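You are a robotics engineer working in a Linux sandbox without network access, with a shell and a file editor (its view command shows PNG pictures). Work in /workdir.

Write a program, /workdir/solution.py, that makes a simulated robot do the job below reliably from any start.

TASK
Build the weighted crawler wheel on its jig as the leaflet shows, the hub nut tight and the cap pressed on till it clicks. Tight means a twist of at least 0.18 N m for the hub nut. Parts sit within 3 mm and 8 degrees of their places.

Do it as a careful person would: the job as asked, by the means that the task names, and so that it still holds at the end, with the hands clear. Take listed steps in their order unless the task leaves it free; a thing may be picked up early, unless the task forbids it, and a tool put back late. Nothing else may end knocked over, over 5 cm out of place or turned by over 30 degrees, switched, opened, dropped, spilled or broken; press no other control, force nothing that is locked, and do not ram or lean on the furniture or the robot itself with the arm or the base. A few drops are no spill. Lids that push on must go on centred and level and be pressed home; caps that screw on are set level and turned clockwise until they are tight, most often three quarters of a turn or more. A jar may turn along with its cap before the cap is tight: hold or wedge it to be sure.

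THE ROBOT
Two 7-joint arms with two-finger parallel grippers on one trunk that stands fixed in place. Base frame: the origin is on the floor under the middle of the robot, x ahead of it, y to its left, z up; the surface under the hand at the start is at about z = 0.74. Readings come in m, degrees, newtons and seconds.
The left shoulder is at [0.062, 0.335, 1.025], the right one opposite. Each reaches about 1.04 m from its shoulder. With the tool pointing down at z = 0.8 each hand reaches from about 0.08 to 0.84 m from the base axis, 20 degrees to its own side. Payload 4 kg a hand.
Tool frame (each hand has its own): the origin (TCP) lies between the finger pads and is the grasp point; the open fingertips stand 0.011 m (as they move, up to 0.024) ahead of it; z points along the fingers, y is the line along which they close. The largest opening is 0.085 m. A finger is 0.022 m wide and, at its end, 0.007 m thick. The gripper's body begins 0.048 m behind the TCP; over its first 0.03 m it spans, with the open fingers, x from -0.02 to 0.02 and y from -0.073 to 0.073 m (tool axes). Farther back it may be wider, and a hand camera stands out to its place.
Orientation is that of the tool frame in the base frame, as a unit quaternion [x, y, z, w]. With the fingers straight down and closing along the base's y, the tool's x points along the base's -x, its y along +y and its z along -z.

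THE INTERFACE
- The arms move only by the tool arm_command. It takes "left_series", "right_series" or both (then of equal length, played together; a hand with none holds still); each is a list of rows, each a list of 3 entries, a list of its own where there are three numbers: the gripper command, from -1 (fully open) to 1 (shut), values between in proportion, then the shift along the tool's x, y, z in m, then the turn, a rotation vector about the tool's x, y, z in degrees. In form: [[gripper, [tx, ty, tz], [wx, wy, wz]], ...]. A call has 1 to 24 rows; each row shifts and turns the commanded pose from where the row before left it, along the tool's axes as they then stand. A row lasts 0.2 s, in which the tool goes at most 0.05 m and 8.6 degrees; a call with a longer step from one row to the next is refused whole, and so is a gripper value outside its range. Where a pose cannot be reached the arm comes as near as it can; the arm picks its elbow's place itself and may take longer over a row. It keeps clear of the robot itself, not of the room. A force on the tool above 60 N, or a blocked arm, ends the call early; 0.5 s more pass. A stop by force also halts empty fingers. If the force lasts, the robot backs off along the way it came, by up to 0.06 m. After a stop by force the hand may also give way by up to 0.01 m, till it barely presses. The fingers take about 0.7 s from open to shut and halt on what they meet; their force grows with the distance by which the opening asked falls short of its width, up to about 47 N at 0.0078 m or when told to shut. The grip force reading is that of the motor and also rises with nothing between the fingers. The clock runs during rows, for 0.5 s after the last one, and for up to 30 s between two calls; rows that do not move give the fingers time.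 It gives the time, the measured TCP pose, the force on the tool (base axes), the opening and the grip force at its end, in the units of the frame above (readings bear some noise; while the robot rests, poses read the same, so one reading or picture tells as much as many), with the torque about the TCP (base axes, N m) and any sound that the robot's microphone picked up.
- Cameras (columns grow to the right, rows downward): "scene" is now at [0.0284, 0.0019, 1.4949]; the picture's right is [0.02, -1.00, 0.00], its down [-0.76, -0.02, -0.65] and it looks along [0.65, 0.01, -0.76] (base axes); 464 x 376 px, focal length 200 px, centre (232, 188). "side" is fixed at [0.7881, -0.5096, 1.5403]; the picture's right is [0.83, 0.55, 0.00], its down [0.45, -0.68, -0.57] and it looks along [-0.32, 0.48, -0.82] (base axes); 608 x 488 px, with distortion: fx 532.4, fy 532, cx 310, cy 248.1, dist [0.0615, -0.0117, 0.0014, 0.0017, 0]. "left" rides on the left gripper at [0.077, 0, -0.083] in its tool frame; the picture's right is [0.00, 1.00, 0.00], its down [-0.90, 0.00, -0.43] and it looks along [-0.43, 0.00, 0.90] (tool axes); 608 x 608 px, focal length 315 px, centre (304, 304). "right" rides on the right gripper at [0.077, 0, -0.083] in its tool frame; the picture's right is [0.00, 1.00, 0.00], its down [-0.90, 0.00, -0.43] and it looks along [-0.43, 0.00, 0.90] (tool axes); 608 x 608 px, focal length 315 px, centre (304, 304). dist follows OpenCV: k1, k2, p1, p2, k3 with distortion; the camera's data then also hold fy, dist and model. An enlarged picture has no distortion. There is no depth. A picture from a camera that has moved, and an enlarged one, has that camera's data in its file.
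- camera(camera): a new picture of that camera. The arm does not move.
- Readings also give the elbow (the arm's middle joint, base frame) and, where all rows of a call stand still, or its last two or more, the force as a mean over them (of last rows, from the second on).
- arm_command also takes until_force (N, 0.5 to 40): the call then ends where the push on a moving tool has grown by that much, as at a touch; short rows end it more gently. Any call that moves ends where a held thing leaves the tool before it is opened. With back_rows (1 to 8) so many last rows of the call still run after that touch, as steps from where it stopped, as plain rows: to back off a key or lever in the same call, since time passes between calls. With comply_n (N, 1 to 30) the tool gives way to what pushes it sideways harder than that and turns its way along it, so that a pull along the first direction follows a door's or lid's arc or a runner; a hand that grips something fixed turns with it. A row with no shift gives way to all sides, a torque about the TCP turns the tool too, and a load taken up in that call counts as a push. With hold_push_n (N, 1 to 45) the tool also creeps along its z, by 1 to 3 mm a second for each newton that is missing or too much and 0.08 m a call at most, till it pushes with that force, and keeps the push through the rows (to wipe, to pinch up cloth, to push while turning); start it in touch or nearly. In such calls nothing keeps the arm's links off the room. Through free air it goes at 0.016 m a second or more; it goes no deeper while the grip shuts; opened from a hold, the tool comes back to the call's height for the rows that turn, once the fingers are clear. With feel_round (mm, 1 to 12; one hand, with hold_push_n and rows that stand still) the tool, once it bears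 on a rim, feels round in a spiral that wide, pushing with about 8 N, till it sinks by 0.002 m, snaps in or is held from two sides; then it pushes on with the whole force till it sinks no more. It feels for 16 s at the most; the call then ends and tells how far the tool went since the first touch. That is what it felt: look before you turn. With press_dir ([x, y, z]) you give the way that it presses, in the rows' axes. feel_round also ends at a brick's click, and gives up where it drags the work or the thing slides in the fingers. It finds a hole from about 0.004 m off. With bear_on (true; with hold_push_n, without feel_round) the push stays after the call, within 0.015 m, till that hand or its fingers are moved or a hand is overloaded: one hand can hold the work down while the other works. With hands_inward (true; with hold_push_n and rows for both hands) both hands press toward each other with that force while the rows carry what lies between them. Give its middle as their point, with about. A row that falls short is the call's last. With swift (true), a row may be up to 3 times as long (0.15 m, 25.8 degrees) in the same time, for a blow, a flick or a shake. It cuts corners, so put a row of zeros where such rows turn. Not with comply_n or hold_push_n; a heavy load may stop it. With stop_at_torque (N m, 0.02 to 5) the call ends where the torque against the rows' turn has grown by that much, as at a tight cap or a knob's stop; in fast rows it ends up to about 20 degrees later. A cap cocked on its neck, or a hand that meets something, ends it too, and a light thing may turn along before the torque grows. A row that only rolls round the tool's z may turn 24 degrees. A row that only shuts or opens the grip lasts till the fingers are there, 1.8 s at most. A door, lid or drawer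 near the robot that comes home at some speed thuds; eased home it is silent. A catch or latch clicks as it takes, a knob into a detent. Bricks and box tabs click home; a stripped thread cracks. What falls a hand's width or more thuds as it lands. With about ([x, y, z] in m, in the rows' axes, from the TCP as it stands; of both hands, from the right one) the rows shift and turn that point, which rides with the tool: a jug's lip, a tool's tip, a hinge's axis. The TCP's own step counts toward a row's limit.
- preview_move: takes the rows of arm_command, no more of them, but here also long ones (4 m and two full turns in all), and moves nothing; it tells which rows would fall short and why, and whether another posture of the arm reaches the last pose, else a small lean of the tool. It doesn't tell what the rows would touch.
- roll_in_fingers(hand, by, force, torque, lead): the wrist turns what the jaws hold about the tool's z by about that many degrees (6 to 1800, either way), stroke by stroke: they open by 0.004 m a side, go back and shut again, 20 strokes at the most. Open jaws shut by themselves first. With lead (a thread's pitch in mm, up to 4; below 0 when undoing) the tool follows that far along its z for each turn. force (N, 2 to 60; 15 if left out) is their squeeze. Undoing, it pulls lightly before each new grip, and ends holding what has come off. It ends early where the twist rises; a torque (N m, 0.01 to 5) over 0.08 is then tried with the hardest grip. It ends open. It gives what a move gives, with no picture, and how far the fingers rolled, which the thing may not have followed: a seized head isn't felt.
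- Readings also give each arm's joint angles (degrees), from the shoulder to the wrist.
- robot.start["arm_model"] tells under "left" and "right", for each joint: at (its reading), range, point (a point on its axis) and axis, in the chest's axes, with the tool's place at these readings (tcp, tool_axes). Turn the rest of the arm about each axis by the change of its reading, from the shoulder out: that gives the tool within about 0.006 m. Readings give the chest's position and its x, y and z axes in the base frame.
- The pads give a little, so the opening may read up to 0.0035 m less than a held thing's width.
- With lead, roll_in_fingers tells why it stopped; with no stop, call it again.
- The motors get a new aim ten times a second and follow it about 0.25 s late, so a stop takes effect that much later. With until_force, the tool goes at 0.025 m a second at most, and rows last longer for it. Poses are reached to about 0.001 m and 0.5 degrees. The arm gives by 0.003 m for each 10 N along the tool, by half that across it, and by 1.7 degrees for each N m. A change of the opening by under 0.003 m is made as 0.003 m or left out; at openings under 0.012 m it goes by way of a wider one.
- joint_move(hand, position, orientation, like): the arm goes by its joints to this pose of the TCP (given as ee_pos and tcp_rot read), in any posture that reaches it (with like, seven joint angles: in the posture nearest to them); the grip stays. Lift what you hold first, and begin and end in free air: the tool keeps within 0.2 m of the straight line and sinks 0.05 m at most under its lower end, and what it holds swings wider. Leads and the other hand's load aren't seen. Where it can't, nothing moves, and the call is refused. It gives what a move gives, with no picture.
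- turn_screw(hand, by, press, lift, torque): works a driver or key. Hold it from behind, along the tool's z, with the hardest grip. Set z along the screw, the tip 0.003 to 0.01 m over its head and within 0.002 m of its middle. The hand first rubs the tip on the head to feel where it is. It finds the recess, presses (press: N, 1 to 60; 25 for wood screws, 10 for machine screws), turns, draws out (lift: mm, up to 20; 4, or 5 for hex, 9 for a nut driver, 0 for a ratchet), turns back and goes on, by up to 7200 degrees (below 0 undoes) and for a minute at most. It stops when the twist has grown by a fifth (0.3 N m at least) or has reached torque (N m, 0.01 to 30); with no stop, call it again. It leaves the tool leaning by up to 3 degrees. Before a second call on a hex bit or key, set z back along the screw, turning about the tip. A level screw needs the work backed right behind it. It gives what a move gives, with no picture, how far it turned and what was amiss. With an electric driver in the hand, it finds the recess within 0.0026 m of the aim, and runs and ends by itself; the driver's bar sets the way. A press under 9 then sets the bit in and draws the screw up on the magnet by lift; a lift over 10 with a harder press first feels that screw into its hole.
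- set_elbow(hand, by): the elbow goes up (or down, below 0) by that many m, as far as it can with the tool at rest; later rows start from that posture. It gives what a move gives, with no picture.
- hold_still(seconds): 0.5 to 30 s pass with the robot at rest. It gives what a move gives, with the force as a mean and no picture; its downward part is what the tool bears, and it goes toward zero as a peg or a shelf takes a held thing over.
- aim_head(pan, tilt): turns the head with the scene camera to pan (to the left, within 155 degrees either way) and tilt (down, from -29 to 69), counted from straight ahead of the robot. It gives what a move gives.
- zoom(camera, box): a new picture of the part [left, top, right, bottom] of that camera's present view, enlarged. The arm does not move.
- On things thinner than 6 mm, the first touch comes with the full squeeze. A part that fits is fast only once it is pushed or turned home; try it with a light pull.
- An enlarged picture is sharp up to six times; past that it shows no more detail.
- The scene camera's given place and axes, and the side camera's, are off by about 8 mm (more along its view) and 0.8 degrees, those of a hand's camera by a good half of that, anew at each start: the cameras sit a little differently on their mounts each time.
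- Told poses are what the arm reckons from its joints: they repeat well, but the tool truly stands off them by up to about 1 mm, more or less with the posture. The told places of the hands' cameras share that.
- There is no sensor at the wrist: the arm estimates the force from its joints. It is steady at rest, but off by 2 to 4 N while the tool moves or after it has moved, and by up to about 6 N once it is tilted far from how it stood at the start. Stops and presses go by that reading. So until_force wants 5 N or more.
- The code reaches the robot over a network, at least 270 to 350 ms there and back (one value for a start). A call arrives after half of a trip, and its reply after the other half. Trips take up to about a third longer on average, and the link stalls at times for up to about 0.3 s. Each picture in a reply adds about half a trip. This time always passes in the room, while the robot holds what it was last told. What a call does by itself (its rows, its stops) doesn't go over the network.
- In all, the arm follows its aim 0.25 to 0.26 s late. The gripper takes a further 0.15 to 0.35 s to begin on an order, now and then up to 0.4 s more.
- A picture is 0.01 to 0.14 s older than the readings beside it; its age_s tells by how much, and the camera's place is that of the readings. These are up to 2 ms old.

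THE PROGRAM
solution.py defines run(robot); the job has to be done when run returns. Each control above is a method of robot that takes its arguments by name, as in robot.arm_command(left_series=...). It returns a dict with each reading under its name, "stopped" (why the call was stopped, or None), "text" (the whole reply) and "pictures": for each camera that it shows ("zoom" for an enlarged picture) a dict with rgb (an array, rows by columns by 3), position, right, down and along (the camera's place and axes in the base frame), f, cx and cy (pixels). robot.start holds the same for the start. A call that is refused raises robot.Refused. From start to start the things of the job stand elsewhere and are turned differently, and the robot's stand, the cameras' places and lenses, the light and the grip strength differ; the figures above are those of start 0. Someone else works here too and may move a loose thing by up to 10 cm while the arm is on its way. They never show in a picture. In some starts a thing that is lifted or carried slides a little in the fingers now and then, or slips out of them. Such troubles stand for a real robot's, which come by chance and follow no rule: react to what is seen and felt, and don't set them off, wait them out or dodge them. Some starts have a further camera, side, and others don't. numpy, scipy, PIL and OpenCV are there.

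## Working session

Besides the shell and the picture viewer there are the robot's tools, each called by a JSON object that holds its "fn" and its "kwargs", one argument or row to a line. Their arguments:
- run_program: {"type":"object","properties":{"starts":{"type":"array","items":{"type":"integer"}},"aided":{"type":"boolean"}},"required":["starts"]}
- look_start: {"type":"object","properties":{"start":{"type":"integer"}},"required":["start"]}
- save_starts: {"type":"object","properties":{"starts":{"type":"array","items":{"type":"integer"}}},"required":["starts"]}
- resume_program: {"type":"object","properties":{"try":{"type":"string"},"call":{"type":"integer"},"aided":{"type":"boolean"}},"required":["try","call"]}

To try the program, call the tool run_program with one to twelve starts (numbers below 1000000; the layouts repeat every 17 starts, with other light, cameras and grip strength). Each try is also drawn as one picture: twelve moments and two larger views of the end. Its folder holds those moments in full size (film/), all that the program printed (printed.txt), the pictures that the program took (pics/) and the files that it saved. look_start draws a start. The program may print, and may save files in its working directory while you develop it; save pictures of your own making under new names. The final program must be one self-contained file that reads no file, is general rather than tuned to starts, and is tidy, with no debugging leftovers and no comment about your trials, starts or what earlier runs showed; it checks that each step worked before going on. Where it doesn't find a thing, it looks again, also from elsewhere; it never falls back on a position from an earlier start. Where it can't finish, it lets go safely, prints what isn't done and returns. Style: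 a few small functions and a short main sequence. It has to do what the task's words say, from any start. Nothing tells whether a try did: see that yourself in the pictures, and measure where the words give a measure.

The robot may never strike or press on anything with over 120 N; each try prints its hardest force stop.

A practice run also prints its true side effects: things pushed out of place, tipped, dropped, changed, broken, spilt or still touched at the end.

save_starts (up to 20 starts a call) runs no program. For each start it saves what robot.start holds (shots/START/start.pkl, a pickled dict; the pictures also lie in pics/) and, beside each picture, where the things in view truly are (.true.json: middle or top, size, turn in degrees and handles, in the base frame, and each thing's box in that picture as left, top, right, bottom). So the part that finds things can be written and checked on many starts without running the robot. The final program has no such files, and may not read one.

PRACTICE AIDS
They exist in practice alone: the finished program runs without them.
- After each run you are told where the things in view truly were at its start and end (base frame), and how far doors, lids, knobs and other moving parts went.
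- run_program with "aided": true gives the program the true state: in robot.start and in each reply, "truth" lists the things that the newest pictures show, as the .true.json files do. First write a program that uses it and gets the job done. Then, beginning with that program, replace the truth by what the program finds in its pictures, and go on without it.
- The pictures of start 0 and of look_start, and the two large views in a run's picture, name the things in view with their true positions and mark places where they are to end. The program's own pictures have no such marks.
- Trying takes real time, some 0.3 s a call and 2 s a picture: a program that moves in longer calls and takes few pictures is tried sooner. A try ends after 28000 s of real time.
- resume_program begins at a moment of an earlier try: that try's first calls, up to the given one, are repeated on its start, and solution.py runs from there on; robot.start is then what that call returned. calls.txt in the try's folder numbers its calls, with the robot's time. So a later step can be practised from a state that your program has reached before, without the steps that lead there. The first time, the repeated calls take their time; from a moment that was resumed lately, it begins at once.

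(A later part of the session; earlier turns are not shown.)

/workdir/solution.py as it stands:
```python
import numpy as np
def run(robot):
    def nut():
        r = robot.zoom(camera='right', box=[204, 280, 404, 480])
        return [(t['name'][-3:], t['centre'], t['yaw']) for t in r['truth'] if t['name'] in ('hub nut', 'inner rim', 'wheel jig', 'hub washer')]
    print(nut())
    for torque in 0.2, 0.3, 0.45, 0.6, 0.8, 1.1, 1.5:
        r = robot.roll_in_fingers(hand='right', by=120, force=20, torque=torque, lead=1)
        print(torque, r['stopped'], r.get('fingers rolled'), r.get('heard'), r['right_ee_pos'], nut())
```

```bash
cd /workdir && ls && ls src dev runs | head -100 && wc -l src/*.py && cat dev/mk.sh
```

```text
__pycache__
dev
pics
runs
shots
solution.py
src
start0
dev:
ba.py
base.py
collect.py
fit0.py
lib.py
main1.py
mk.sh
mont.py
motion0.py
peg.py
plantest.py
show.py
sum.sh
tr.sh
trace.py

runs:
002_start0
003_start0
004_start0
005_start0
006_start0
006_start14
006_start5
007_start14
007_start17
007_start18
007_start19
007_start20
007_start21
007_start22
007_start23
007_start24
007_start25
007_start26
007_start27
008_start14
008_start25
009_start14
009_start25
010_start28
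010_start29
010_start30
010_start31
010_start32
010_start33
010_start34
010_start35
010_start36
010_start37
010_start38
010_start40
011_start28
011_start29
011_start31
011_start34
011_start36
011_start40
012_start34

src:
a_geom.py
b_shapes.py
c_vision.py
d_hand.py
e_bench.py
f_scene.py
g_plan.py
h_work.py
i_main.py
   72 src/a_geom.py
  112 src/b_shapes.py
  180 src/c_vision.py
  139 src/d_hand.py
  107 src/e_bench.py
  125 src/f_scene.py
   85 src/g_plan.py
  332 src/h_work.py
   21 src/i_main.py
 1173 total
#!/bin/bash
cd /workdir; cat src/*.py dev/trace.py "$@" > solution.py; python3 -m py_compile solution.py
```

```bash
cd /workdir && cat src/a_geom.py src/b_shapes.py src/c_vision.py
```

```text
import collections
import functools
import itertools

import cv2
import numpy as np
from numpy.linalg import inv, norm
from scipy.optimize import least_squares
from scipy.spatial.transform import Rotation

# ---------------------------------------------------------------- poses (4 x 4 matrices; mm and degrees)

UP = np.array([0., 0., 1.])


def shift(x=0., y=0., z=0.):
    T = np.eye(4)
    T[:3, 3] = x, y, z
    return T


def turn(x=0., y=0., z=0.):
    T = np.eye(4)
    T[:3, :3] = Rotation.from_rotvec([x, y, z], degrees=True).as_matrix()
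    return T


def apply(T, points):
    """Points moved by a pose, or by each of a stack of poses."""
    return np.asarray(points, float) @ np.swapaxes(T[..., :3, :3], -1, -2) + (T[..., None, :3, 3] if T.ndim > 2 else T[:3, 3])


def placed(T, position):
    """T's orientation at another position."""
    return shift(*(position - T[:3, 3])) @ T


def rotvec(T):
    return Rotation.from_matrix(T[:3, :3]).as_rotvec(degrees=True)


def unit(v):
    return v / np.maximum(norm(v, axis=-1, keepdims=True), 1e-12)


def dot(a, b):
    return (a * b).sum(-1)


def angle(a, b):
    return np.degrees(np.arctan2(norm(np.cross(a, b), axis=-1), dot(a, b)))


def swing(a, b):
    """Rotation vector of the shortest turn from direction a to direction b."""
    return unit(np.cross(a, b)) * angle(a, b)


def tilt_of(T):
    return angle(T[:3, 2], UP)


def heading(v):
    return np.degrees(np.arctan2(v[1], v[0]))


def wrap(degrees, period=360):
    return (degrees + period / 2) % period - period / 2


DOWN = turn(y=180)
MOUNT = shift(77, 0, -83) @ turn(y=-25.47) @ turn(z=90)


# ---------------------------------------------------------------- shapes

def circle(r, z, x=0., y=0.):
    """Points and tangents of a level circle."""
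    a = np.linspace(0, 2 * np.pi, int(np.clip(4 * r, 20, 72)), endpoint=False)
    return np.c_[x + r * np.cos(a), y + r * np.sin(a), z + 0 * a, -np.sin(a), np.cos(a), 0 * a]


def line(a, b, count):
    return np.c_[np.linspace(a, b, count + 2)[1:-1], np.tile(unit(np.subtract(b, a, dtype=float)), (count, 1))]


def sight_lines(points, eye):
    return points[:, None] + unit(eye - points)[:, None] * np.geomspace(0.3, 90, 48)[:, None]


class Round:
    """A turned part, given by its (radius, height) profile. Its origin is the middle of its underside."""

    def __init__(self, profile, circles=None, sides=True):
        self.radius, self.height = np.max(profile, axis=0)
        self.middle = UP * (self.height + min(z for _, z in profile)) / 2
        self.circles = np.vstack([circle(*c) for c in circles or [p for p in profile if p[0]]])
        self.sides = [(a[0], a[1], b[1]) for a, b in zip(profile, profile[1:]) if sides and a[0] == b[0] and b[1] - a[1] > 5]
        self.hull = np.vstack([circle(*p)[:, :3] for p in profile if p[0]])
        solid = cv2.fillPoly(np.zeros((800, 600), 'u1'), [np.round(np.multiply(profile, 10) + [0, 50]).astype('i4')], 1)
        self.depths = (cv2.distanceTransform(1 - solid, cv2.DIST_L2, 0) - cv2.distanceTransform(solid, cv2.DIST_L2, 0)) / 10
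        z, r = np.nonzero(self.depths < -1)
        k = np.arange(200)
        z, r = z[k * len(z) // 200] / 10 - 5, r[k * len(r) // 200] / 10
        self.inside = np.c_[r * np.cos(2.4 * k), r * np.sin(2.4 * k), z]

    def distance(self, points):
        """How far points of the part's frame are from its surface; below zero inside it."""
        r, z = np.hypot(points[..., 0], points[..., 1]), points[..., 2]
        near_r, near_z = np.minimum(r, self.radius + 4), np.clip(z, -4, self.height + 4)
        depth = self.depths[(near_z * 10 + 50.5).astype(int), (near_r * 10 + 0.5).astype(int)]
        return depth + np.hypot(r - near_r, z - near_z)

    def edges(self, eye):
        """Points and tangents of the edges that an eye sees (all in the part's frame)."""
        edges = [self.circles]
        for (r, low, high), side in itertools.product(self.sides, (1, -1)):
            if norm(eye[:2]) > 0.15 * abs(eye[2]) + r:
                a = np.arctan2(eye[1], eye[0]) + side * np.arccos(r / norm(eye[:2]))
                x, y = r * np.cos(a), r * np.sin(a)
                edges.append(line((x, y, low), (x, y, high), int((high - low) / 2)))
        edges = np.vstack(edges)
        return edges[self.distance(sight_lines(edges[:, :3], eye)).min(1) > -0.15]


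class Square:
    """A level square, centred on its origin."""

    def __init__(self, side):
        self.radius, self.middle = side / 2, np.zeros(3)
        self.corners = side / 2 * np.array([[1, 1, 0], [-1, 1, 0], [-1, -1, 0], [1, -1, 0]])

    def edges(self, eye):
        return np.vstack([line(a, b, 10) for a, b in zip(self.corners, np.roll(self.corners, 1, axis=0))])


PEG = Square(9.27)
POCKETS = [(19, 0), (0, 19), (-19, 0), (0, -19)]
INNER = Round([(0, 0), (36, 0), (36, 3.7), (30, 4), (30, 13.7), (29.6, 14), (9.5, 14), (7.5, 16), (7.5, 27), (3, 27),
               (3, 65.5), (2, 67), (0, 67)],
              [(36, 0.3), (35.8, 3.8), (30, 4), (29.8, 13.9), (9.5, 14), (7.5, 16), (7.5, 27), (2, 67)]
              + [(6.55, 13.85, x, y) for x, y in POCKETS])
WEIGHT = Round([(0, 0), (4.8, 0), (6, 1.2), (6, 20.8), (4.8, 22), (0, 22)])
RING = Round([(26, 0), (29.2, 0), (29.7, 0.5), (29.7, 13.5), (29.2, 14), (26, 14)],
             [(26, 0.3), (29.65, 0.4), (29.7, 13.5), (29.2, 14), (26, 14)])
TYRE = Round([(33, 0), (47, 0), (54, 3), (54, 40), (47, 44), (30.3, 44), (30.3, 3)], [(30.3, 44), (47, 44), (30.3, 3)], False)
OUTER = Round([(3.3, 0), (28, 0), (29.8, 2), (29.8, 19), (36, 19), (36, 22), (27.1, 22), (27.1, 3), (10, 3), (10, 15), (3.3, 15)],
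              [(29.8, 2), (36, 19), (36, 22), (27.1, 22), (10, 15), (3.3, 15)])
WASHER = Round([(3.3, 0), (9.55, 0), (9.95, 0.4), (9.95, 6.6), (9.55, 7), (3.3, 7)])
NUT = Round([(3.3, 0), (7, 0), (7, 3), (12.8, 3), (12.8, 10.8), (12.6, 11), (3.3, 11)], [(12.6, 11), (3.3, 11), (12.7, 3.2), (3.3, 0)])
CAP = Round([(3.1, 0), (7, 0), (7, 9.5), (4, 12), (0, 12), (0, 6), (3.1, 6)], [(3.1, 0), (7, 0), (7, 9.5), (4, 12)])

STUD = Round([(0, 51), (3, 51), (3, 65.5), (2, 67), (0, 67)], [(2, 67), (3, 65.5)])


class Kind:
    """A sort of part: its shape and colour, its seats on the jig, and how it is gripped.

    tints: the ranges of its red, green / red and blue / red. level: how high over the jig's plate it comes to rest.
    The fingers close on a width, between the two heights of band, with their tips no lower than floor; on a wall, that
    far from the part's axis. symmetry: the turn about its axis after which it fits its seat again. Parts that roll may
    be found lying on their side."""

    def __init__(self, name, shape, tints, level, width, band, floor, wall=0., gap=12., squeeze=9., symmetry=15, rolls=False, places=((0, 0),)):
        self.name, self.shape, self.tints, self.width, self.band, self.floor = name, shape, np.array(tints), width, band, floor
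        self.wall, self.gap, self.squeeze, self.symmetry, self.rolls = wall, gap, squeeze, symmetry, rolls
        self.seats = [shift(x, y, level) for x, y in places]

    def coloured_like(self, rgb):
        tint = np.r_[rgb[0], rgb[1:] / rgb[0]]
        return bool(np.all((self.tints[:, 0] <= tint) & (tint <= self.tints[:, 1])))


GREY = [(0.85, 1.2), (0.7, 1.3)]
INNER_RIM = Kind('inner rim', INNER, [(60, 300)] + GREY, 0, 15, (16, 27), 19, symmetry=90)
BRASS_WEIGHT = Kind('brass weight', WEIGHT, [(50, 300), (0.55, 1.06), (0.1, 1.02)], 4, 12, (1.2, 20.8), 11.5, rolls=True, places=POCKETS)
LOCK_RING = Kind('lock ring', RING, [(0, 300), (1.25, 5), (0.5, 2)], 14, 59.4, (0.5, 13.5), 3, squeeze=6)
CRAWLER_TYRE = Kind('tyre', TYRE, [(0, 110), (0.75, 1.3), (0.6, 1.4)], 3, 25.5, (3, 41), 31, wall=41, gap=9)
OUTER_RIM = Kind('outer rim', OUTER, [(40, 300), (0, 0.58), (0, 0.58)], 28, 20, (3, 15), 7, gap=6)
HUB_WASHER = Kind('hub washer', WASHER, [(0, 150), (1.3, 5), (2.2, 12)], 43, 19.9, (0.4, 6.6), 1.5)
HUB_NUT = Kind('hub nut', NUT, [(50, 300)] + GREY, 55.5, 25.6, (3, 11), 3)
HUB_CAP = Kind('hub cap', CAP, [(70, 300), (0.76, 1.06), (0.05, 0.48)], 63, 14, (0, 9.5), 2, rolls=True)
LARGE_KINDS, SMALL_KINDS = [CRAWLER_TYRE, OUTER_RIM, LOCK_RING, INNER_RIM], [HUB_NUT, HUB_WASHER, HUB_CAP, BRASS_WEIGHT]
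NUT_HOME, CAP_HOME = 50., 62.


# ---------------------------------------------------------------- pictures

def tip_ahead(opening):
    """How far the fingertips stand ahead of the TCP."""
    return np.sqrt(57.5 ** 2 - (opening / 2 - 5.5) ** 2) - 33


def camera_pose(picture):
    T = shift(*np.multiply(picture['position'], 1000))
    T[:3, :3] = Rotation.from_matrix(np.c_[picture['right'], picture['down'], picture['along']]).as_matrix()
    return T


def doubled(directions):
    """Unit vectors in a picture at twice the angle, so that opposite directions become the same."""
    u, v = directions.T
    return np.c_[u * u - v * v, 2 * u * v].astype('f4')


class View:
    """A picture with its camera's pose; from a hand's camera, also with the fingers that hide a part of it."""

    def __init__(self, picture, camera, tool=None, opening=None):
        self.rgb, self.camera, self.tool, self.opening = picture['rgb'], camera, tool, opening
        self.blockers = []
        self.f, self.centre = picture['f'], np.array([picture['cx'], picture['cy']]) - 0.5
        self.size = np.array(self.rgb.shape[1::-1])
        self.tones = cv2.GaussianBlur(np.sqrt(self.rgb.astype('f4') + 8) * 20, (0, 0), 1)
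        self.grain = max(0.5, np.median(norm(self.tones[:, 2:] - self.tones[:, :-2], axis=2)) / 2)

    @property
    def eye(self):
        return self.camera[:3, 3]

    def field(self):
        """At each pixel, how clear an edge is there (0 to 1) and twice its direction, as a vector."""
        slopes = cv2.Sobel(self.tones, -1, 1, 0, scale=1 / 8) + 1j * cv2.Sobel(self.tones, -1, 0, 1, scale=1 / 8)
        field = (slopes ** 2).sum(2)
        field /= abs(field) + (5 * self.grain) ** 2
        return np.dstack([field.real, field.imag]).astype('f4')

    def among(self, parts):
        """This view, knowing that these parts hide what lies behind them."""
        self.blockers = parts
        return self

    def project(self, points):
        p = apply(inv(self.camera), points)
        return p[..., :2] / np.maximum(p[..., 2:], 1) * self.f + self.centre

    def rays(self, pixels):
        pixels = np.asarray(pixels, float)
        return np.concatenate([(pixels - self.centre) / self.f, np.ones_like(pixels[..., :1])], -1) @ self.camera[:3, :3].T

    def on_level(self, pixels, z):
        rays = self.rays(pixels)
        return self.eye + rays * (z - self.eye[2]) / np.minimum(rays[..., 2:], -1e-3)

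    def scale(self, point):
        """Pixels to the millimetre at that point."""
        return self.f / max(apply(inv(self.camera), point)[2], 1)

    def sample(self, image, pixels):
        return cv2.remap(image, pixels.astype('f4'), None, cv2.INTER_CUBIC, borderMode=cv2.BORDER_REPLICATE)

    def shows(self, points):
        """Which points lie in the picture and are not behind the gripper."""
        pixels = self.project(points)
        shown = ((pixels > 3) & (pixels < self.size - 4)).all(-1)
        if self.tool is None:
            return shown
        half, tip = self.opening / 2, tip_ahead(self.opening)
        boxes = [((-11.5, half + 0.3, tip - 39), (11.5, half + 8.5, tip + 0.5)), ((-8, half + 7, tip - 39), (8, half + 17, tip - 2)),
                 ((-20, max(min(half, 15), half - 20), -70), (20, 90, tip - 37)), ((-40, 0, -120), (37, 45, -47))]
        eye = apply(inv(self.tool), self.eye)
        rays = apply(inv(self.tool), points) - eye
        for box, side in itertools.product(boxes, (1, -1)):
            a, b = ((np.multiply(corner, [1, side, 1]) - eye) / (rays + 1e-9) for corner in box)
            enters, leaves = np.minimum(a, b).max(-1), np.maximum(a, b).min(-1)
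            shown &= ~((enters < leaves) & (enters < 1) & (leaves > 0))
        return shown

    def colour(self, shape, T):
        """The middling colour where the shape would be seen."""
        points = apply(T, shape.inside)
        points = points[self.shows(points)]
        return np.median(self.sample(self.rgb, self.project(points)[None])[0], axis=0) + 2. if len(points) else np.ones(3)

    def knots(self, point):
        """The pixels round which edges of all directions crowd, as they do on a small thing."""
        scale = self.scale(point)
        spread = cv2.GaussianBlur(np.dstack([self.field, norm(self.field, axis=2)]), (0, 0), 6 * scale)
        crowding = (spread[..., 2] - norm(spread[..., :2], axis=2)) * scale
        window = np.ones((2 * int(9 * scale) + 1,) * 2)
        return np.argwhere((crowding > 0.5) & (crowding == cv2.dilate(crowding, window)))[:, ::-1]

    def outline(self, shape, T):
        """The shape's edges at pose T that this view shows: points, their pixels and the directions there."""
        edges = shape.edges(apply(inv(T), self.eye))
        points = apply(T, edges[:, :3])
        shown = self.shows(points)
        for part in self.blockers:
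            shown &= part.kind.shape.distance(apply(inv(part.pose), sight_lines(points, self.eye))).min(1) > -0.15
        points, tangents = points[shown], edges[shown, 3:] @ T[:3, :3].T
        pixels = self.project(points)
        return points, pixels, unit(self.project(points + 0.1 * tangents) - pixels)

    def match(self, shape, T, reach):
        """For each edge point: the plane through the nearest edge in the picture, the distance to it, and its clearness."""
        points, pixels, along = self.outline(shape, T)
        if len(points) < 8:
            return np.zeros((1, 3)), np.zeros((1, 3)), np.zeros(1), np.zeros(1)
        across = along[:, ::-1] * [1, -1]
        width = max(reach * self.scale(points.mean(0)), 1)
        steps = np.arange(-int(1.5 * width) - 3, int(1.5 * width) + 4)
        strip = pixels[:, None] + steps[:, None] * across[:, None]
        tones = sum(self.sample(self.tones, strip + k * along[:, None]) for k in (-1.5, 0, 1.5)) / 3
        slope = norm(tones[:, 2:] - tones[:, :-2], axis=2) / 2
        before, here, after, steps = slope[:, :-2], slope[:, 1:-1], slope[:, 2:], steps[2:-2]
        clear = np.clip((here - 1.5 * self.grain) / (here + 2 * self.grain), 0, 1) * (here > before) * (here >= after)
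        best = np.arange(len(points)), (clear * np.exp(-0.5 * (steps / width) ** 2)).argmax(1)
        peak = 0.5 * (before[best] - after[best]) / np.minimum(before[best] - 2 * here[best] + after[best], -1e-6)
        found = pixels + (steps[best[1]] + np.clip(peak, -0.5, 0.5))[:, None] * across
        normals = unit(np.cross(self.rays(found), self.rays(found + along)))
        aligned = dot(unit(self.sample(self.field, found[None])[0]), doubled(across))
        return points, normals, dot(points - self.eye, normals), clear[best] * np.clip(2.5 * aligned - 1, 0, 1)


def middle(shape, T):
    return apply(T, shape.middle)


def fit(shape, T, views, sigma, reach=1.2, axes=np.eye(4)):
    """Pull a shape from pose T onto the edges in the views; gives the pose and the share of its edges found, in the worst direction.

    sigma: how far it may shift along and turn about the axes. Each view but the last may be a little off."""
    pivot, count = middle(shape, T), 6 + 3 * len(views)
    frame = np.kron(np.eye(count // 3), axes[:3, :3])
    stiffness = frame / np.r_[sigma, [0.3] * (count - 9), [1e-3] * 3] ** 2 @ frame.T
    x = np.zeros(count)
    for tolerance in np.r_[np.geomspace(reach, 0.25, 6), 0.25]:
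        pose = shift(*(pivot + x[:3])) @ turn(*x[3:6]) @ shift(*-pivot) @ T
        H, g, shares = stiffness, -stiffness @ x, []
        for view, k in zip(views, range(6, count, 3)):
            points, normals, miss, clear = view.match(shape, shift(*x[k:k + 3]) @ pose, tolerance)
            pixel = 1 / view.scale(pivot)
            weight = clear / (1 + (miss / max(0.4 * tolerance, 0.5 * pixel)) ** 2) ** 2
            J = np.zeros((len(points), count))
            J[:, :3] = J[:, k:k + 3] = normals
            J[:, 3:6] = np.radians(np.cross(points - pivot - x[:3], normals))
            weighted = J.T * weight / len(points) / max(0.02, 0.1 * pixel) ** 2
            H, g = H + weighted @ J, g - weighted @ miss
            found = np.minimum(2 * clear, 1) * np.exp(-0.5 * (miss / max(0.15 + 0.004 * shape.radius, 0.6 * pixel)) ** 2)
            ways = (normals @ view.camera[:3, :2] @ [[1, 0.7, 0, -0.7], [0, 0.7, 1, 0.7]]) ** 4
            shares.append(np.min(found @ ways / (ways.sum(0) + 0.5)))
        x += np.linalg.solve(H, g)
    return pose, min(shares)


def search(shape, guesses, view, radius, keep=4):
    """Slide each guessed pose level over the picture, up to radius; gives those that lie best on its edges."""
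    scale = view.scale(middle(shape, guesses[0]))
    zoom = min(1., 1 / (scale * (0.3 + 0.012 * shape.radius)))
    field = cv2.resize(view.field, None, fx=zoom, fy=zoom, interpolation=cv2.INTER_AREA)
    n = int(radius * scale * zoom) + 1
    field = np.pad(cv2.GaussianBlur(field, (0, 0), 0.7), ((n, n + 1), (n, n + 1), (0, 0)))
    found = []
    for T in guesses:
        _, pixels, along = view.outline(shape, T)
        votes = np.zeros((2 * n + 1, 2 * n + 1), 'f4')
        for (u, v), w in zip(((pixels + 0.5) * zoom).astype(int), -doubled(along)):
            votes += field[v:v + 2 * n + 1, u:u + 2 * n + 1] @ w
        _, top, _, at = cv2.minMaxLoc(votes)
        here = middle(shape, T)
        there = view.on_level(view.project(here) + (np.array(at) - n) / zoom, here[2])
        found.append((top / (len(pixels) + 20), shift(*(there - here)) @ T))
    return [T for _, T in sorted(found, key=lambda item: -item[0])[:keep]]
```

```bash
cd /workdir && cat src/d_hand.py src/e_bench.py src/f_scene.py
```

```text
# ---------------------------------------------------------------- the hands

UPPER_ARM, FOREARM, WRIST_TO_TCP = 421., 314., 309.5
FULLY_OPEN = 85.


class Trouble(Exception):
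    """A step did not go as meant; it may be tried again."""


class Stuck(Exception):
    """The job cannot be finished."""


def hand_balls(opening):
    """Balls (x, y, z, radius) that fill the gripper, its camera and the wrist."""
    tip = [(x, y, 0, 0) for x in (-11, -4, 4, 11) for y in (0, 7)]
    pad = [(x, 3.5, z, 3.5) for x in (-7.5, 7.5) for z in (-4, -12, -21, -32)]
    back = [(0, 6, -12, 5.5), (0, 8, -24, 8), (0, 10, -37, 12), (0, 20, -54, 19)]
    finger = np.vstack([np.add(tip + pad + back, [0, opening / 2, tip_ahead(opening), 0]), (0, 42 + opening / 8, -72, 21)])
    body = [(0, 0, -90, 39), (0, 0, -135, 46), (0, 0, -190, 50), (0, 0, -250, 50), (0, 0, -310, 55), (80, 0, -100, 30), (60, 0, -165, 35)]
    return np.vstack([finger, finger * [1, -1, 1, 1], body])


def between(A, B, t, extra_turn=0.):
    """The tool pose at share t of the way from A to B: its lean and its turn about the upright change evenly."""
    leans = [swing(-UP, T[:3, 2]) for T in (A, B)]
    yaws = [heading((turn(*-lean) @ T @ DOWN)[:, 0]) for lean, T in zip(leans, (A, B))]
    yaw = yaws[0] + t * (wrap(yaws[1] - yaws[0]) + extra_turn)
    return shift(*(A + t * (B - A))[:3, 3]) @ turn(*(leans[0] + t * (leans[1] - leans[0]))) @ turn(z=yaw) @ DOWN


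class Hand:
    def __init__(self, robot, name):
        self.robot, self.name, self.side = robot, name, 1 if name == 'left' else -1
        self.shoulder, self.berth = np.array([60., 333. * self.side, 1025.]), np.array([300., 295. * self.side, 1030.])
        self.reading, self.mount, self.grip, self.plate = robot.start, MOUNT, -1., None
        self.pose, self.sounds = self.measured(), ''

    def read(self, what):
        return np.array(self.reading[f'{self.name}_{what}'], float)

    def measured(self):
        return shift(*1000 * self.read('ee_pos')) @ turn(*Rotation.from_quat(self.read('tcp_rot')).as_rotvec(degrees=True))

    @property
    def opening(self):
        return 1000 * float(self.read('opening'))

    def posture(self, T):
        """With the elbow up: the elbow's place, the arm's stretch, and the wrist's twist, bend and roll (0 to 360)."""
        x, y, z, tcp = np.moveaxis(T[..., :3, :], -1, 0)
        line = tcp - WRIST_TO_TCP * z - self.shoulder
        stretch, forward = norm(line, axis=-1), unit(line)
        span = np.clip(stretch, 150, UPPER_ARM + FOREARM - 1)[..., None]
        a = (UPPER_ARM ** 2 - FOREARM ** 2 + span ** 2) / (2 * span)
        hinge = unit(np.cross(UP, forward))
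        upper = a * forward + np.sqrt(UPPER_ARM ** 2 - a ** 2) * np.cross(forward, hinge)
        forearm = span * forward - upper
        wrist = np.cross(forearm, z)
        roll = np.degrees(np.arctan2(-dot(wrist, x), dot(wrist, y))) % 360
        return self.shoulder + upper, stretch, angle(hinge, wrist), angle(forearm, z), roll

    def strain(self, T):
        """Zero where the arm takes the pose with ease; over one where it comes near its limits."""
        _, stretch, twist, bend, roll = self.posture(T)
        wrist = T[..., :2, 3] - WRIST_TO_TCP * T[..., :2, 2]
        other_hand = norm(wrist - self.berth[:2] * [1, -1], axis=-1)
        excess = [(stretch - 712) / 12, (330 - stretch) / 40, (twist - 80) / 25, (35 - bend) / 12, (bend - 98) / 10,
                  (abs(roll - 180) - 135) / 15, (320 - other_hand) / 50]
        return np.sum(np.maximum(excess, 0) ** 2, axis=0)

    def way(self, goal, count=12):
        """Poses from here to the goal, turning the way round that the last joint allows."""
        rolls = [self.posture(between(self.pose, goal, t))[4] for t in np.linspace(0, 1, 13)]
        now = 180 - self.side * self.read('joint angles')[6]
        ends = now + wrap(rolls[0] - now) + wrap(np.diff(rolls)).sum()
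        extra = 360 * np.round((rolls[-1] - ends) / 360) if not -15 < ends < 375 or abs(rolls[-1] - 180) < 165 else 0
        return [between(self.pose, goal, t, extra) for t in np.linspace(0, 1, count + 1)[1:]]

    def play(self, rows, **options):
        self.reading = self.robot.arm_command(**{self.name + '_series': rows}, **options)
        self.sounds += str(self.reading.get('heard') or '')
        return self.reading['stopped']

    def still(self, count):
        return [[self.grip, [0, 0, 0], [0, 0, 0]]] * count

    def follow(self, poses, step=40., rest=1, **options):
        """Go through the poses in straight lines; gives why the arm stopped or fell short, or None."""
        rows, at = [], self.pose
        for goal in poses:
            count = int(max(norm((goal - at)[:3, 3]) / step, norm(rotvec(inv(at) @ goal)) / 8.3)) + 1
            start, rotation = at, rotvec(inv(at) @ goal)
            for t in np.arange(1, count + 1) / count:
                pose = placed(start @ turn(*t * rotation), (start + t * (goal - start))[:3, 3])
                change, at = inv(at) @ pose, pose
                rows.append([self.grip, (change[:3, 3] / 1000).tolist(), rotvec(change).tolist()])
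        rows += self.still(rest)
        stopped = None
        for k in range(0, len(rows), 24):
            stopped = stopped or self.play(rows[k:k + 24], **options)
        error = inv(at) @ self.measured()
        missed = norm(error[:3, 3]), norm(rotvec(error))
        self.pose = self.measured() if stopped or missed[0] > 2 or missed[1] > 1 else at
        return stopped or (f'the {self.name} hand fell short' if missed[0] > 6 or missed[1] > 4 else None)

    def move(self, *poses, **options):
        failure = self.follow(poses, **options)
        if failure:
            raise Trouble(failure)

    def raise_elbow(self):
        if norm(1000 * self.read('elbow') - self.posture(self.pose)[0]) > 55:
            self.reading = self.robot.set_elbow(hand=self.name, by=0.25)

    def open_to(self, width):
        """Set the opening; a width of zero shuts the fingers as hard as they go."""
        self.grip = float(np.clip(1 - 2 * width / FULLY_OPEN, -1, 1))
        self.play(self.still(1))

    def look(self, point=None, radius=None):
        """Take a picture, enlarged round the point if one is given. It also tells the tool's pose most exactly."""
        if point is None:
            picture = self.robot.camera(camera=self.name)['pictures'][self.name]
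        else:
            p = apply(inv(self.pose @ self.mount), point)
            half = int(np.clip(315 * radius / max(p[2], 1), 51, 304))
            u, v = np.clip(304 + 315 * p[:2] / max(p[2], 1), half, 608 - half).astype(int).tolist()
            picture = self.robot.zoom(camera=self.name, box=[u - half, v - half, u + half, v + half])['pictures']['zoom']
        self.pose = camera_pose(picture) @ inv(MOUNT)
        return View(picture, self.pose @ self.mount, self.pose, self.opening)

    def aimed(self, orientation, point, distance, offset=(0., -0.2)):
        """The tool pose of that orientation whose camera has the point at that distance and offset from its axis."""
        camera = orientation @ self.mount
        return shift(*(point - apply(camera, distance * unit(np.r_[offset, 1.])))) @ orientation


# ---------------------------------------------------------------- the jig, and the cameras' true places

TABLE_GUESS, BOARD_THICKNESS, PLATE_THICKNESS, PEG_HEIGHT = 740., 6., 10., 8.


def facing(hand, point, roll, outward=0., sideways=0.):
    """A tool orientation near straight down. roll turns the camera from the shoulder's side toward the other arm."""
    bearing = heading(point - hand.shoulder)
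    return turn(z=bearing) @ turn(sideways, -outward) @ turn(z=hand.side * roll) @ DOWN


def lowest(T, opening=FULLY_OPEN):
    balls = hand_balls(opening)
    return (apply(T, balls[:, :3])[:, 2] - balls[:, 3]).min()


def park(hand):
    goal = placed(facing(hand, hand.berth, 60), hand.berth)
    if norm((goal - hand.pose)[:3, 3]) > 20:
        hand.move(shift(z=max(0, 900 - hand.pose[2, 3])) @ hand.pose)
        hand.move(*hand.way(goal), step=48, rest=0)
        hand.raise_elbow()


def spot_jig(view):
    """The middle of the blue square plate in a view, turned as its sides are, or None."""
    r, g, b = np.moveaxis(cv2.GaussianBlur(view.rgb.astype('f4'), (0, 0), 1) + 4, 2, 0)
    contours, _ = cv2.findContours((b > 1.25 * r).astype('u1'), cv2.RETR_EXTERNAL, cv2.CHAIN_APPROX_NONE)
    level = TABLE_GUESS + BOARD_THICKNESS + PLATE_THICKNESS - 3
    for contour in contours:
        outline = view.on_level(contour[:, 0], level)[:, :2].astype('f4')
        centre, sides, angle = cv2.minAreaRect(outline)
        if 80 < min(sides) and max(sides) < 112 and cv2.contourArea(outline) > 0.85 * sides[0] * sides[1]:
            T = shift(*centre, level) @ turn(z=wrap(angle, 90))
            around = view.sample(view.rgb, view.project(apply(T, circle(75, -7)[:, :3]))[None])[0].astype(float)
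            if np.mean(around[:, 0] > 1.2 * around[:, 2]) > 0.5:
                return T
    return None


def find_jig(robot, hands):
    for pan in 0, 20, -20:
        robot.aim_head(pan=pan, tilt=50)
        picture = robot.zoom(camera='scene', box=[116, 94, 348, 282])['pictures']['zoom']
        found = spot_jig(View(picture, camera_pose(picture)))
        if found is not None:
            return found
    for hand, y in itertools.product(hands, (100, -50)):
        spot = np.array([480., y * hand.side, 1020.])
        hand.move(*hand.way(placed(facing(hand, spot, 50), spot)))
        found = spot_jig(hand.look())
        park(hand)
        if found is not None:
            return found
    raise Trouble('the jig was not found')


def outlook(hand, point, distance, roll, outward=0., sideways=0., offset=(0., -0.2), above=TABLE_GUESS + 100):
    """A pose for a look at the point: as asked, or leaning and drawn back as far as reach and clearance call for."""
    options = []
    for more, back, spin in itertools.product(range(0, 50, 6), range(0, 120, 15), (0, 15, 30)):
        T = hand.aimed(facing(hand, point, roll + spin, outward + more, sideways), point, distance + back, offset)
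        options.append((20 * hand.strain(T) + more / 6 + back / 15 + spin / 10 + max(0, above - lowest(T)), T))
    return min(options, key=lambda option: option[0])[1]


def solve_mount(sights, peg):
    """The camera's mount and the peg's pose that explain where its corners were seen, and how well they do so."""
    def unpack(x):
        return MOUNT @ shift(*x[:3]) @ turn(*x[3:6]), peg @ shift(*x[6:9]) @ turn(z=x[9])

    def misses(x):
        mount, top = unpack(x)
        seen = [apply(inv(tool @ mount) @ top, PEG.corners) for tool, _ in sights]
        errors = np.array([p[:, :2] - rays * p[:, 2:] for p, (_, rays) in zip(seen, sights)])
        shifts = errors.mean(1, keepdims=True)
        data = np.r_[shifts.ravel() / 0.15, (errors - shifts).ravel() / 0.04]
        return np.r_[data / (1 + (data / 2) ** 2) ** 0.35, x / [4, 4, 4, 0.4, 0.4, 0.4, 15, 15, 3, 3]]

    result = least_squares(misses, np.zeros(10))
    return *unpack(result.x), 0.15 * np.median(abs(result.fun[:2 * len(sights)]))


def calibrate(hand, plate):
    """Look at the jig's peg from several sides: gives the top of its plate and corrects the camera's mount."""
    hand.move(*hand.way(outlook(hand, plate[:3, 3], 230, 50)))
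    hand.raise_elbow()
    closer = spot_jig(hand.look())
    rough = peg = (plate if closer is None else closer) @ shift(z=PEG_HEIGHT + 3)
    sights = []
    for distance, roll, outward, sideways, offset in [
            (190, 50, 0, 0, (0, -0.2)), (170, 100, 0, 0, (0, -0.1)), (170, 130, 0, -22, (0, -0.6)), (250, 175, 0, 0, (0.4, -0.1)),
            (170, 215, 0, 0, (-0.1, 0)), (170, 180, 25, 0, (0, -0.2)), (170, 70, 0, 22, (-0.45, -0.3)), (170, 50, 22, 0, (0.35, -0.4))]:
        hand.move(*hand.way(outlook(hand, peg[:3, 3], distance, roll, outward, sideways * hand.side, offset)), rest=2)
        hand.raise_elbow()
        view = hand.look(peg[:3, 3], 30)
        guesses = search(PEG, [peg @ shift(z=z) for z in (-8, 0, 8)], view, 22)
        pose, share = max((fit(PEG, T, [view], [9, 9, 9, 1, 1, 3], 0.6) for T in guesses), key=lambda f: f[1])
        if share > 0.6:
            corners = apply(inv(view.camera) @ pose, PEG.corners)
            sights.append((view.tool, corners[:, :2] / corners[:, 2:]))
            hand.mount, peg, scatter = solve_mount(sights, rough)
    if len(sights) < 5 or scatter > 0.4:
        raise Trouble(f'the {hand.name} camera did not make out the peg')
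    return peg @ shift(z=-PEG_HEIGHT)


# ---------------------------------------------------------------- what stands on the table

Part = collections.namedtuple('Part', 'kind pose share', defaults=[1.])
TABLE, BOARD = -16., -10.
SLABS = [(112, 250, BOARD), (49, 49, -4), (45, 45, 0)]


def laid(shape, orientation, place, ground):
    """The shape in that orientation with its middle over the place, lowered till it touches the ground."""
    T = shift(*(place - middle(shape, orientation))) @ orientation
    hull = apply(T, shape.hull)
    return shift(z=np.max(ground(hull) - hull[:, 2])) @ T


class Scene:
    """The jig's plate, the parts fitted on it (in the plate's frame) and the loose parts seen round it."""

    def __init__(self, plate, fitted=(), loose=()):
        self.plate, self.fitted, self.loose = plate, list(fitted), list(loose)

    @property
    def wheel(self):
        return [part._replace(pose=self.plate @ part.pose) for part in self.fitted]

    def at(self, x=0., y=0., z=0.):
        return apply(self.plate, [x, y, z])

    def free_seats(self, kind):
        taken = [part.pose[:2, 3] for part in self.fitted if part.kind is kind]
        return [self.plate @ seat for seat in kind.seats if all(norm(seat[:2, 3] - place) > 10 for place in taken)]

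    def ground(self, points):
        """The height of the table, the board, the jig or the wheel's broad top under the points."""
        x, y, _ = np.moveaxis(abs(apply(inv(self.plate), points)), -1, 0)
        level = np.max([np.where((x < a) & (y < b), top, TABLE) for a, b, top in SLABS], axis=0)
        for kind, T, _ in self.fitted:
            if kind in DECKS:
                level = np.where(np.hypot(x, y) < DECKS[kind][0], np.maximum(level, T[2, 3] + DECKS[kind][1]), level)
        return level + self.plate[2, 3]

    def room(self, points, without=None):
        """How far the points are from the nearest thing."""
        p = apply(inv(self.plate), points)
        nearest = p[..., 2] - TABLE
        for half_x, half_y, top in SLABS:
            out = np.stack([abs(p[..., 0]) - half_x, abs(p[..., 1]) - half_y, p[..., 2] - top], -1)
            nearest = np.minimum(nearest, norm(np.maximum(out, 0), axis=-1) + np.minimum(out.max(-1), 0))
        for part in self.fitted:
            nearest = np.minimum(nearest, part.kind.shape.distance(apply(inv(part.pose), p)))
        for part in self.loose:
            if part is not without:
                nearest = np.minimum(nearest, part.kind.shape.distance(apply(inv(part.pose), points)) - 2)
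        return nearest

    def elbow_room(self, points):
        """How far the points are from the surroundings, where unknown things may stand: the farther out, the taller."""
        x, y, z = np.moveaxis(apply(inv(self.plate), points), -1, 0)
        behind = 0.94 * (170 - x) + 0.34 * (z - TABLE)
        beside = np.maximum(268 - abs(y), z - TABLE - np.clip(x - 20, 40, 110) - np.maximum(abs(y) - 400, 0))
        return np.minimum(behind, beside)

    def risk(self, tools, opening, without=None):
        """For each tool pose, a cost that grows as the hand comes near anything."""
        balls = hand_balls(opening)
        points = apply(tools, balls[:, :3])
        room = (self.room(points, without) - balls[:, 3]).min(-1)
        spare = (self.elbow_room(points) - balls[:, 3]).min(-1)
        return 4 * np.maximum(1 - room, 0) ** 2 + 2 * np.exp(-np.maximum(room, 0) / 4) + (np.maximum(12 - spare, 0) / 12) ** 2

    def resting(self, kind, place):
        """The ways in which a part may rest at about that place."""
        shape, orientations = kind.shape, [turn(z=a) for a in range(0, 90 if kind.symmetry == 90 else 1, 15)]
        levels = np.unique(self.ground(place + circle(shape.radius + 10, 0)[:, :3]).round(1))
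        poses = [shift(*place[:2], level) @ R for level in levels for R in orientations]
        if len(levels) > 1:
            tilts = (12, 22, 32) if shape.radius < 20 else (5, 10)
            poses += [laid(shape, turn(z=a) @ turn(y=tilt) @ R, place, lambda _: levels[0])
                      for tilt, a, R in itertools.product(tilts, range(0, 360, 45), orientations[::2])]
        if kind.rolls:
            poses += [laid(shape, turn(z=a) @ turn(y=90), place, self.ground) for a in range(0, 360, 15)]
        return poses

    def identify(self, kind, view, place, radius=10.):
        """The part of that kind that best explains the edges and the colour seen near the place, or None."""
        guesses = [T for T in search(kind.shape, self.resting(kind, place), view, radius, 2) if kind.coloured_like(view.colour(kind.shape, T))]
        fits = [Part(kind, *fit(kind.shape, T, [view], [5, 5, 1.5, 4, 4, 8])) for T in guesses]
        return max((part for part in fits if part.share > 0.33), key=lambda part: part.share, default=None)

    def hides(self, view, point, parts):
        """Whether one of the parts stands in the line of sight to the point, or close to it."""
        ray = point + unit(view.eye - point) * np.arange(0., 100, 3)[:, None]
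        return any(part.kind.shape.distance(apply(inv(part.pose), ray)).min() < 3 for part in parts)

    def scan(self, view, reach=0.):
        """Bring the list of loose parts up to date from a view; reach widens the field in which they are sought."""
        def in_field(point):
            x, y, _ = abs(apply(inv(self.plate), point))
            return x < 160 + reach and y < 270 + reach and np.hypot(x, y) > 10

        def in_view(point, margin):
            return view.shows(point + circle(margin, 0)[:, :3]).all()

        level, wheel, found = self.plate[2, 3], self.wheel, []
        wanted = [kind for kind in LARGE_KINDS + SMALL_KINDS if self.free_seats(kind)]
        centre = view.on_level(view.size / 2, level + BOARD)
        grid = view.on_level(view.size * list(itertools.product((0.5, 0.3, 0.7, 0.1, 0.9), repeat=2)), level + BOARD)
        for kind in (kind for kind in wanted if kind in LARGE_KINDS):
            for rough in search(kind.shape, [shift(*place) for place in grid], view, 0.11 * view.size[0] / view.scale(centre), 3):
                if kind.coloured_like(view.colour(kind.shape, rough)):
                    found.append(self.identify(kind, view, rough[:3, 3]))
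        found = [part for part in found if part and in_field(part.pose[:3, 3])]
        for place in view.on_level(view.knots(centre), level - 5):
            if in_field(place) and in_view(place, 6) and not self.hides(view, place, wheel + [p for p in found if p and p.kind in LARGE_KINDS]):
                found += [self.identify(kind, view, place, kind.shape.radius + 3) for kind in wanted if kind in SMALL_KINDS]
        kept = [part for part in self.loose if not in_view(part.pose[:3, 3], part.kind.shape.radius + 10)]
        self.loose = []
        for part in sorted(kept + [part for part in found if part], key=lambda part: -part.share - (part.kind in LARGE_KINDS)):
            if all(norm(middle(part.kind.shape, part.pose) - middle(other.kind.shape, other.pose))
                   > 0.8 * (part.kind.shape.radius + other.kind.shape.radius) for other in self.loose):
                self.loose.append(part)


DECKS = {INNER_RIM: (30, 14), CRAWLER_TYRE: (54, 44)}
```

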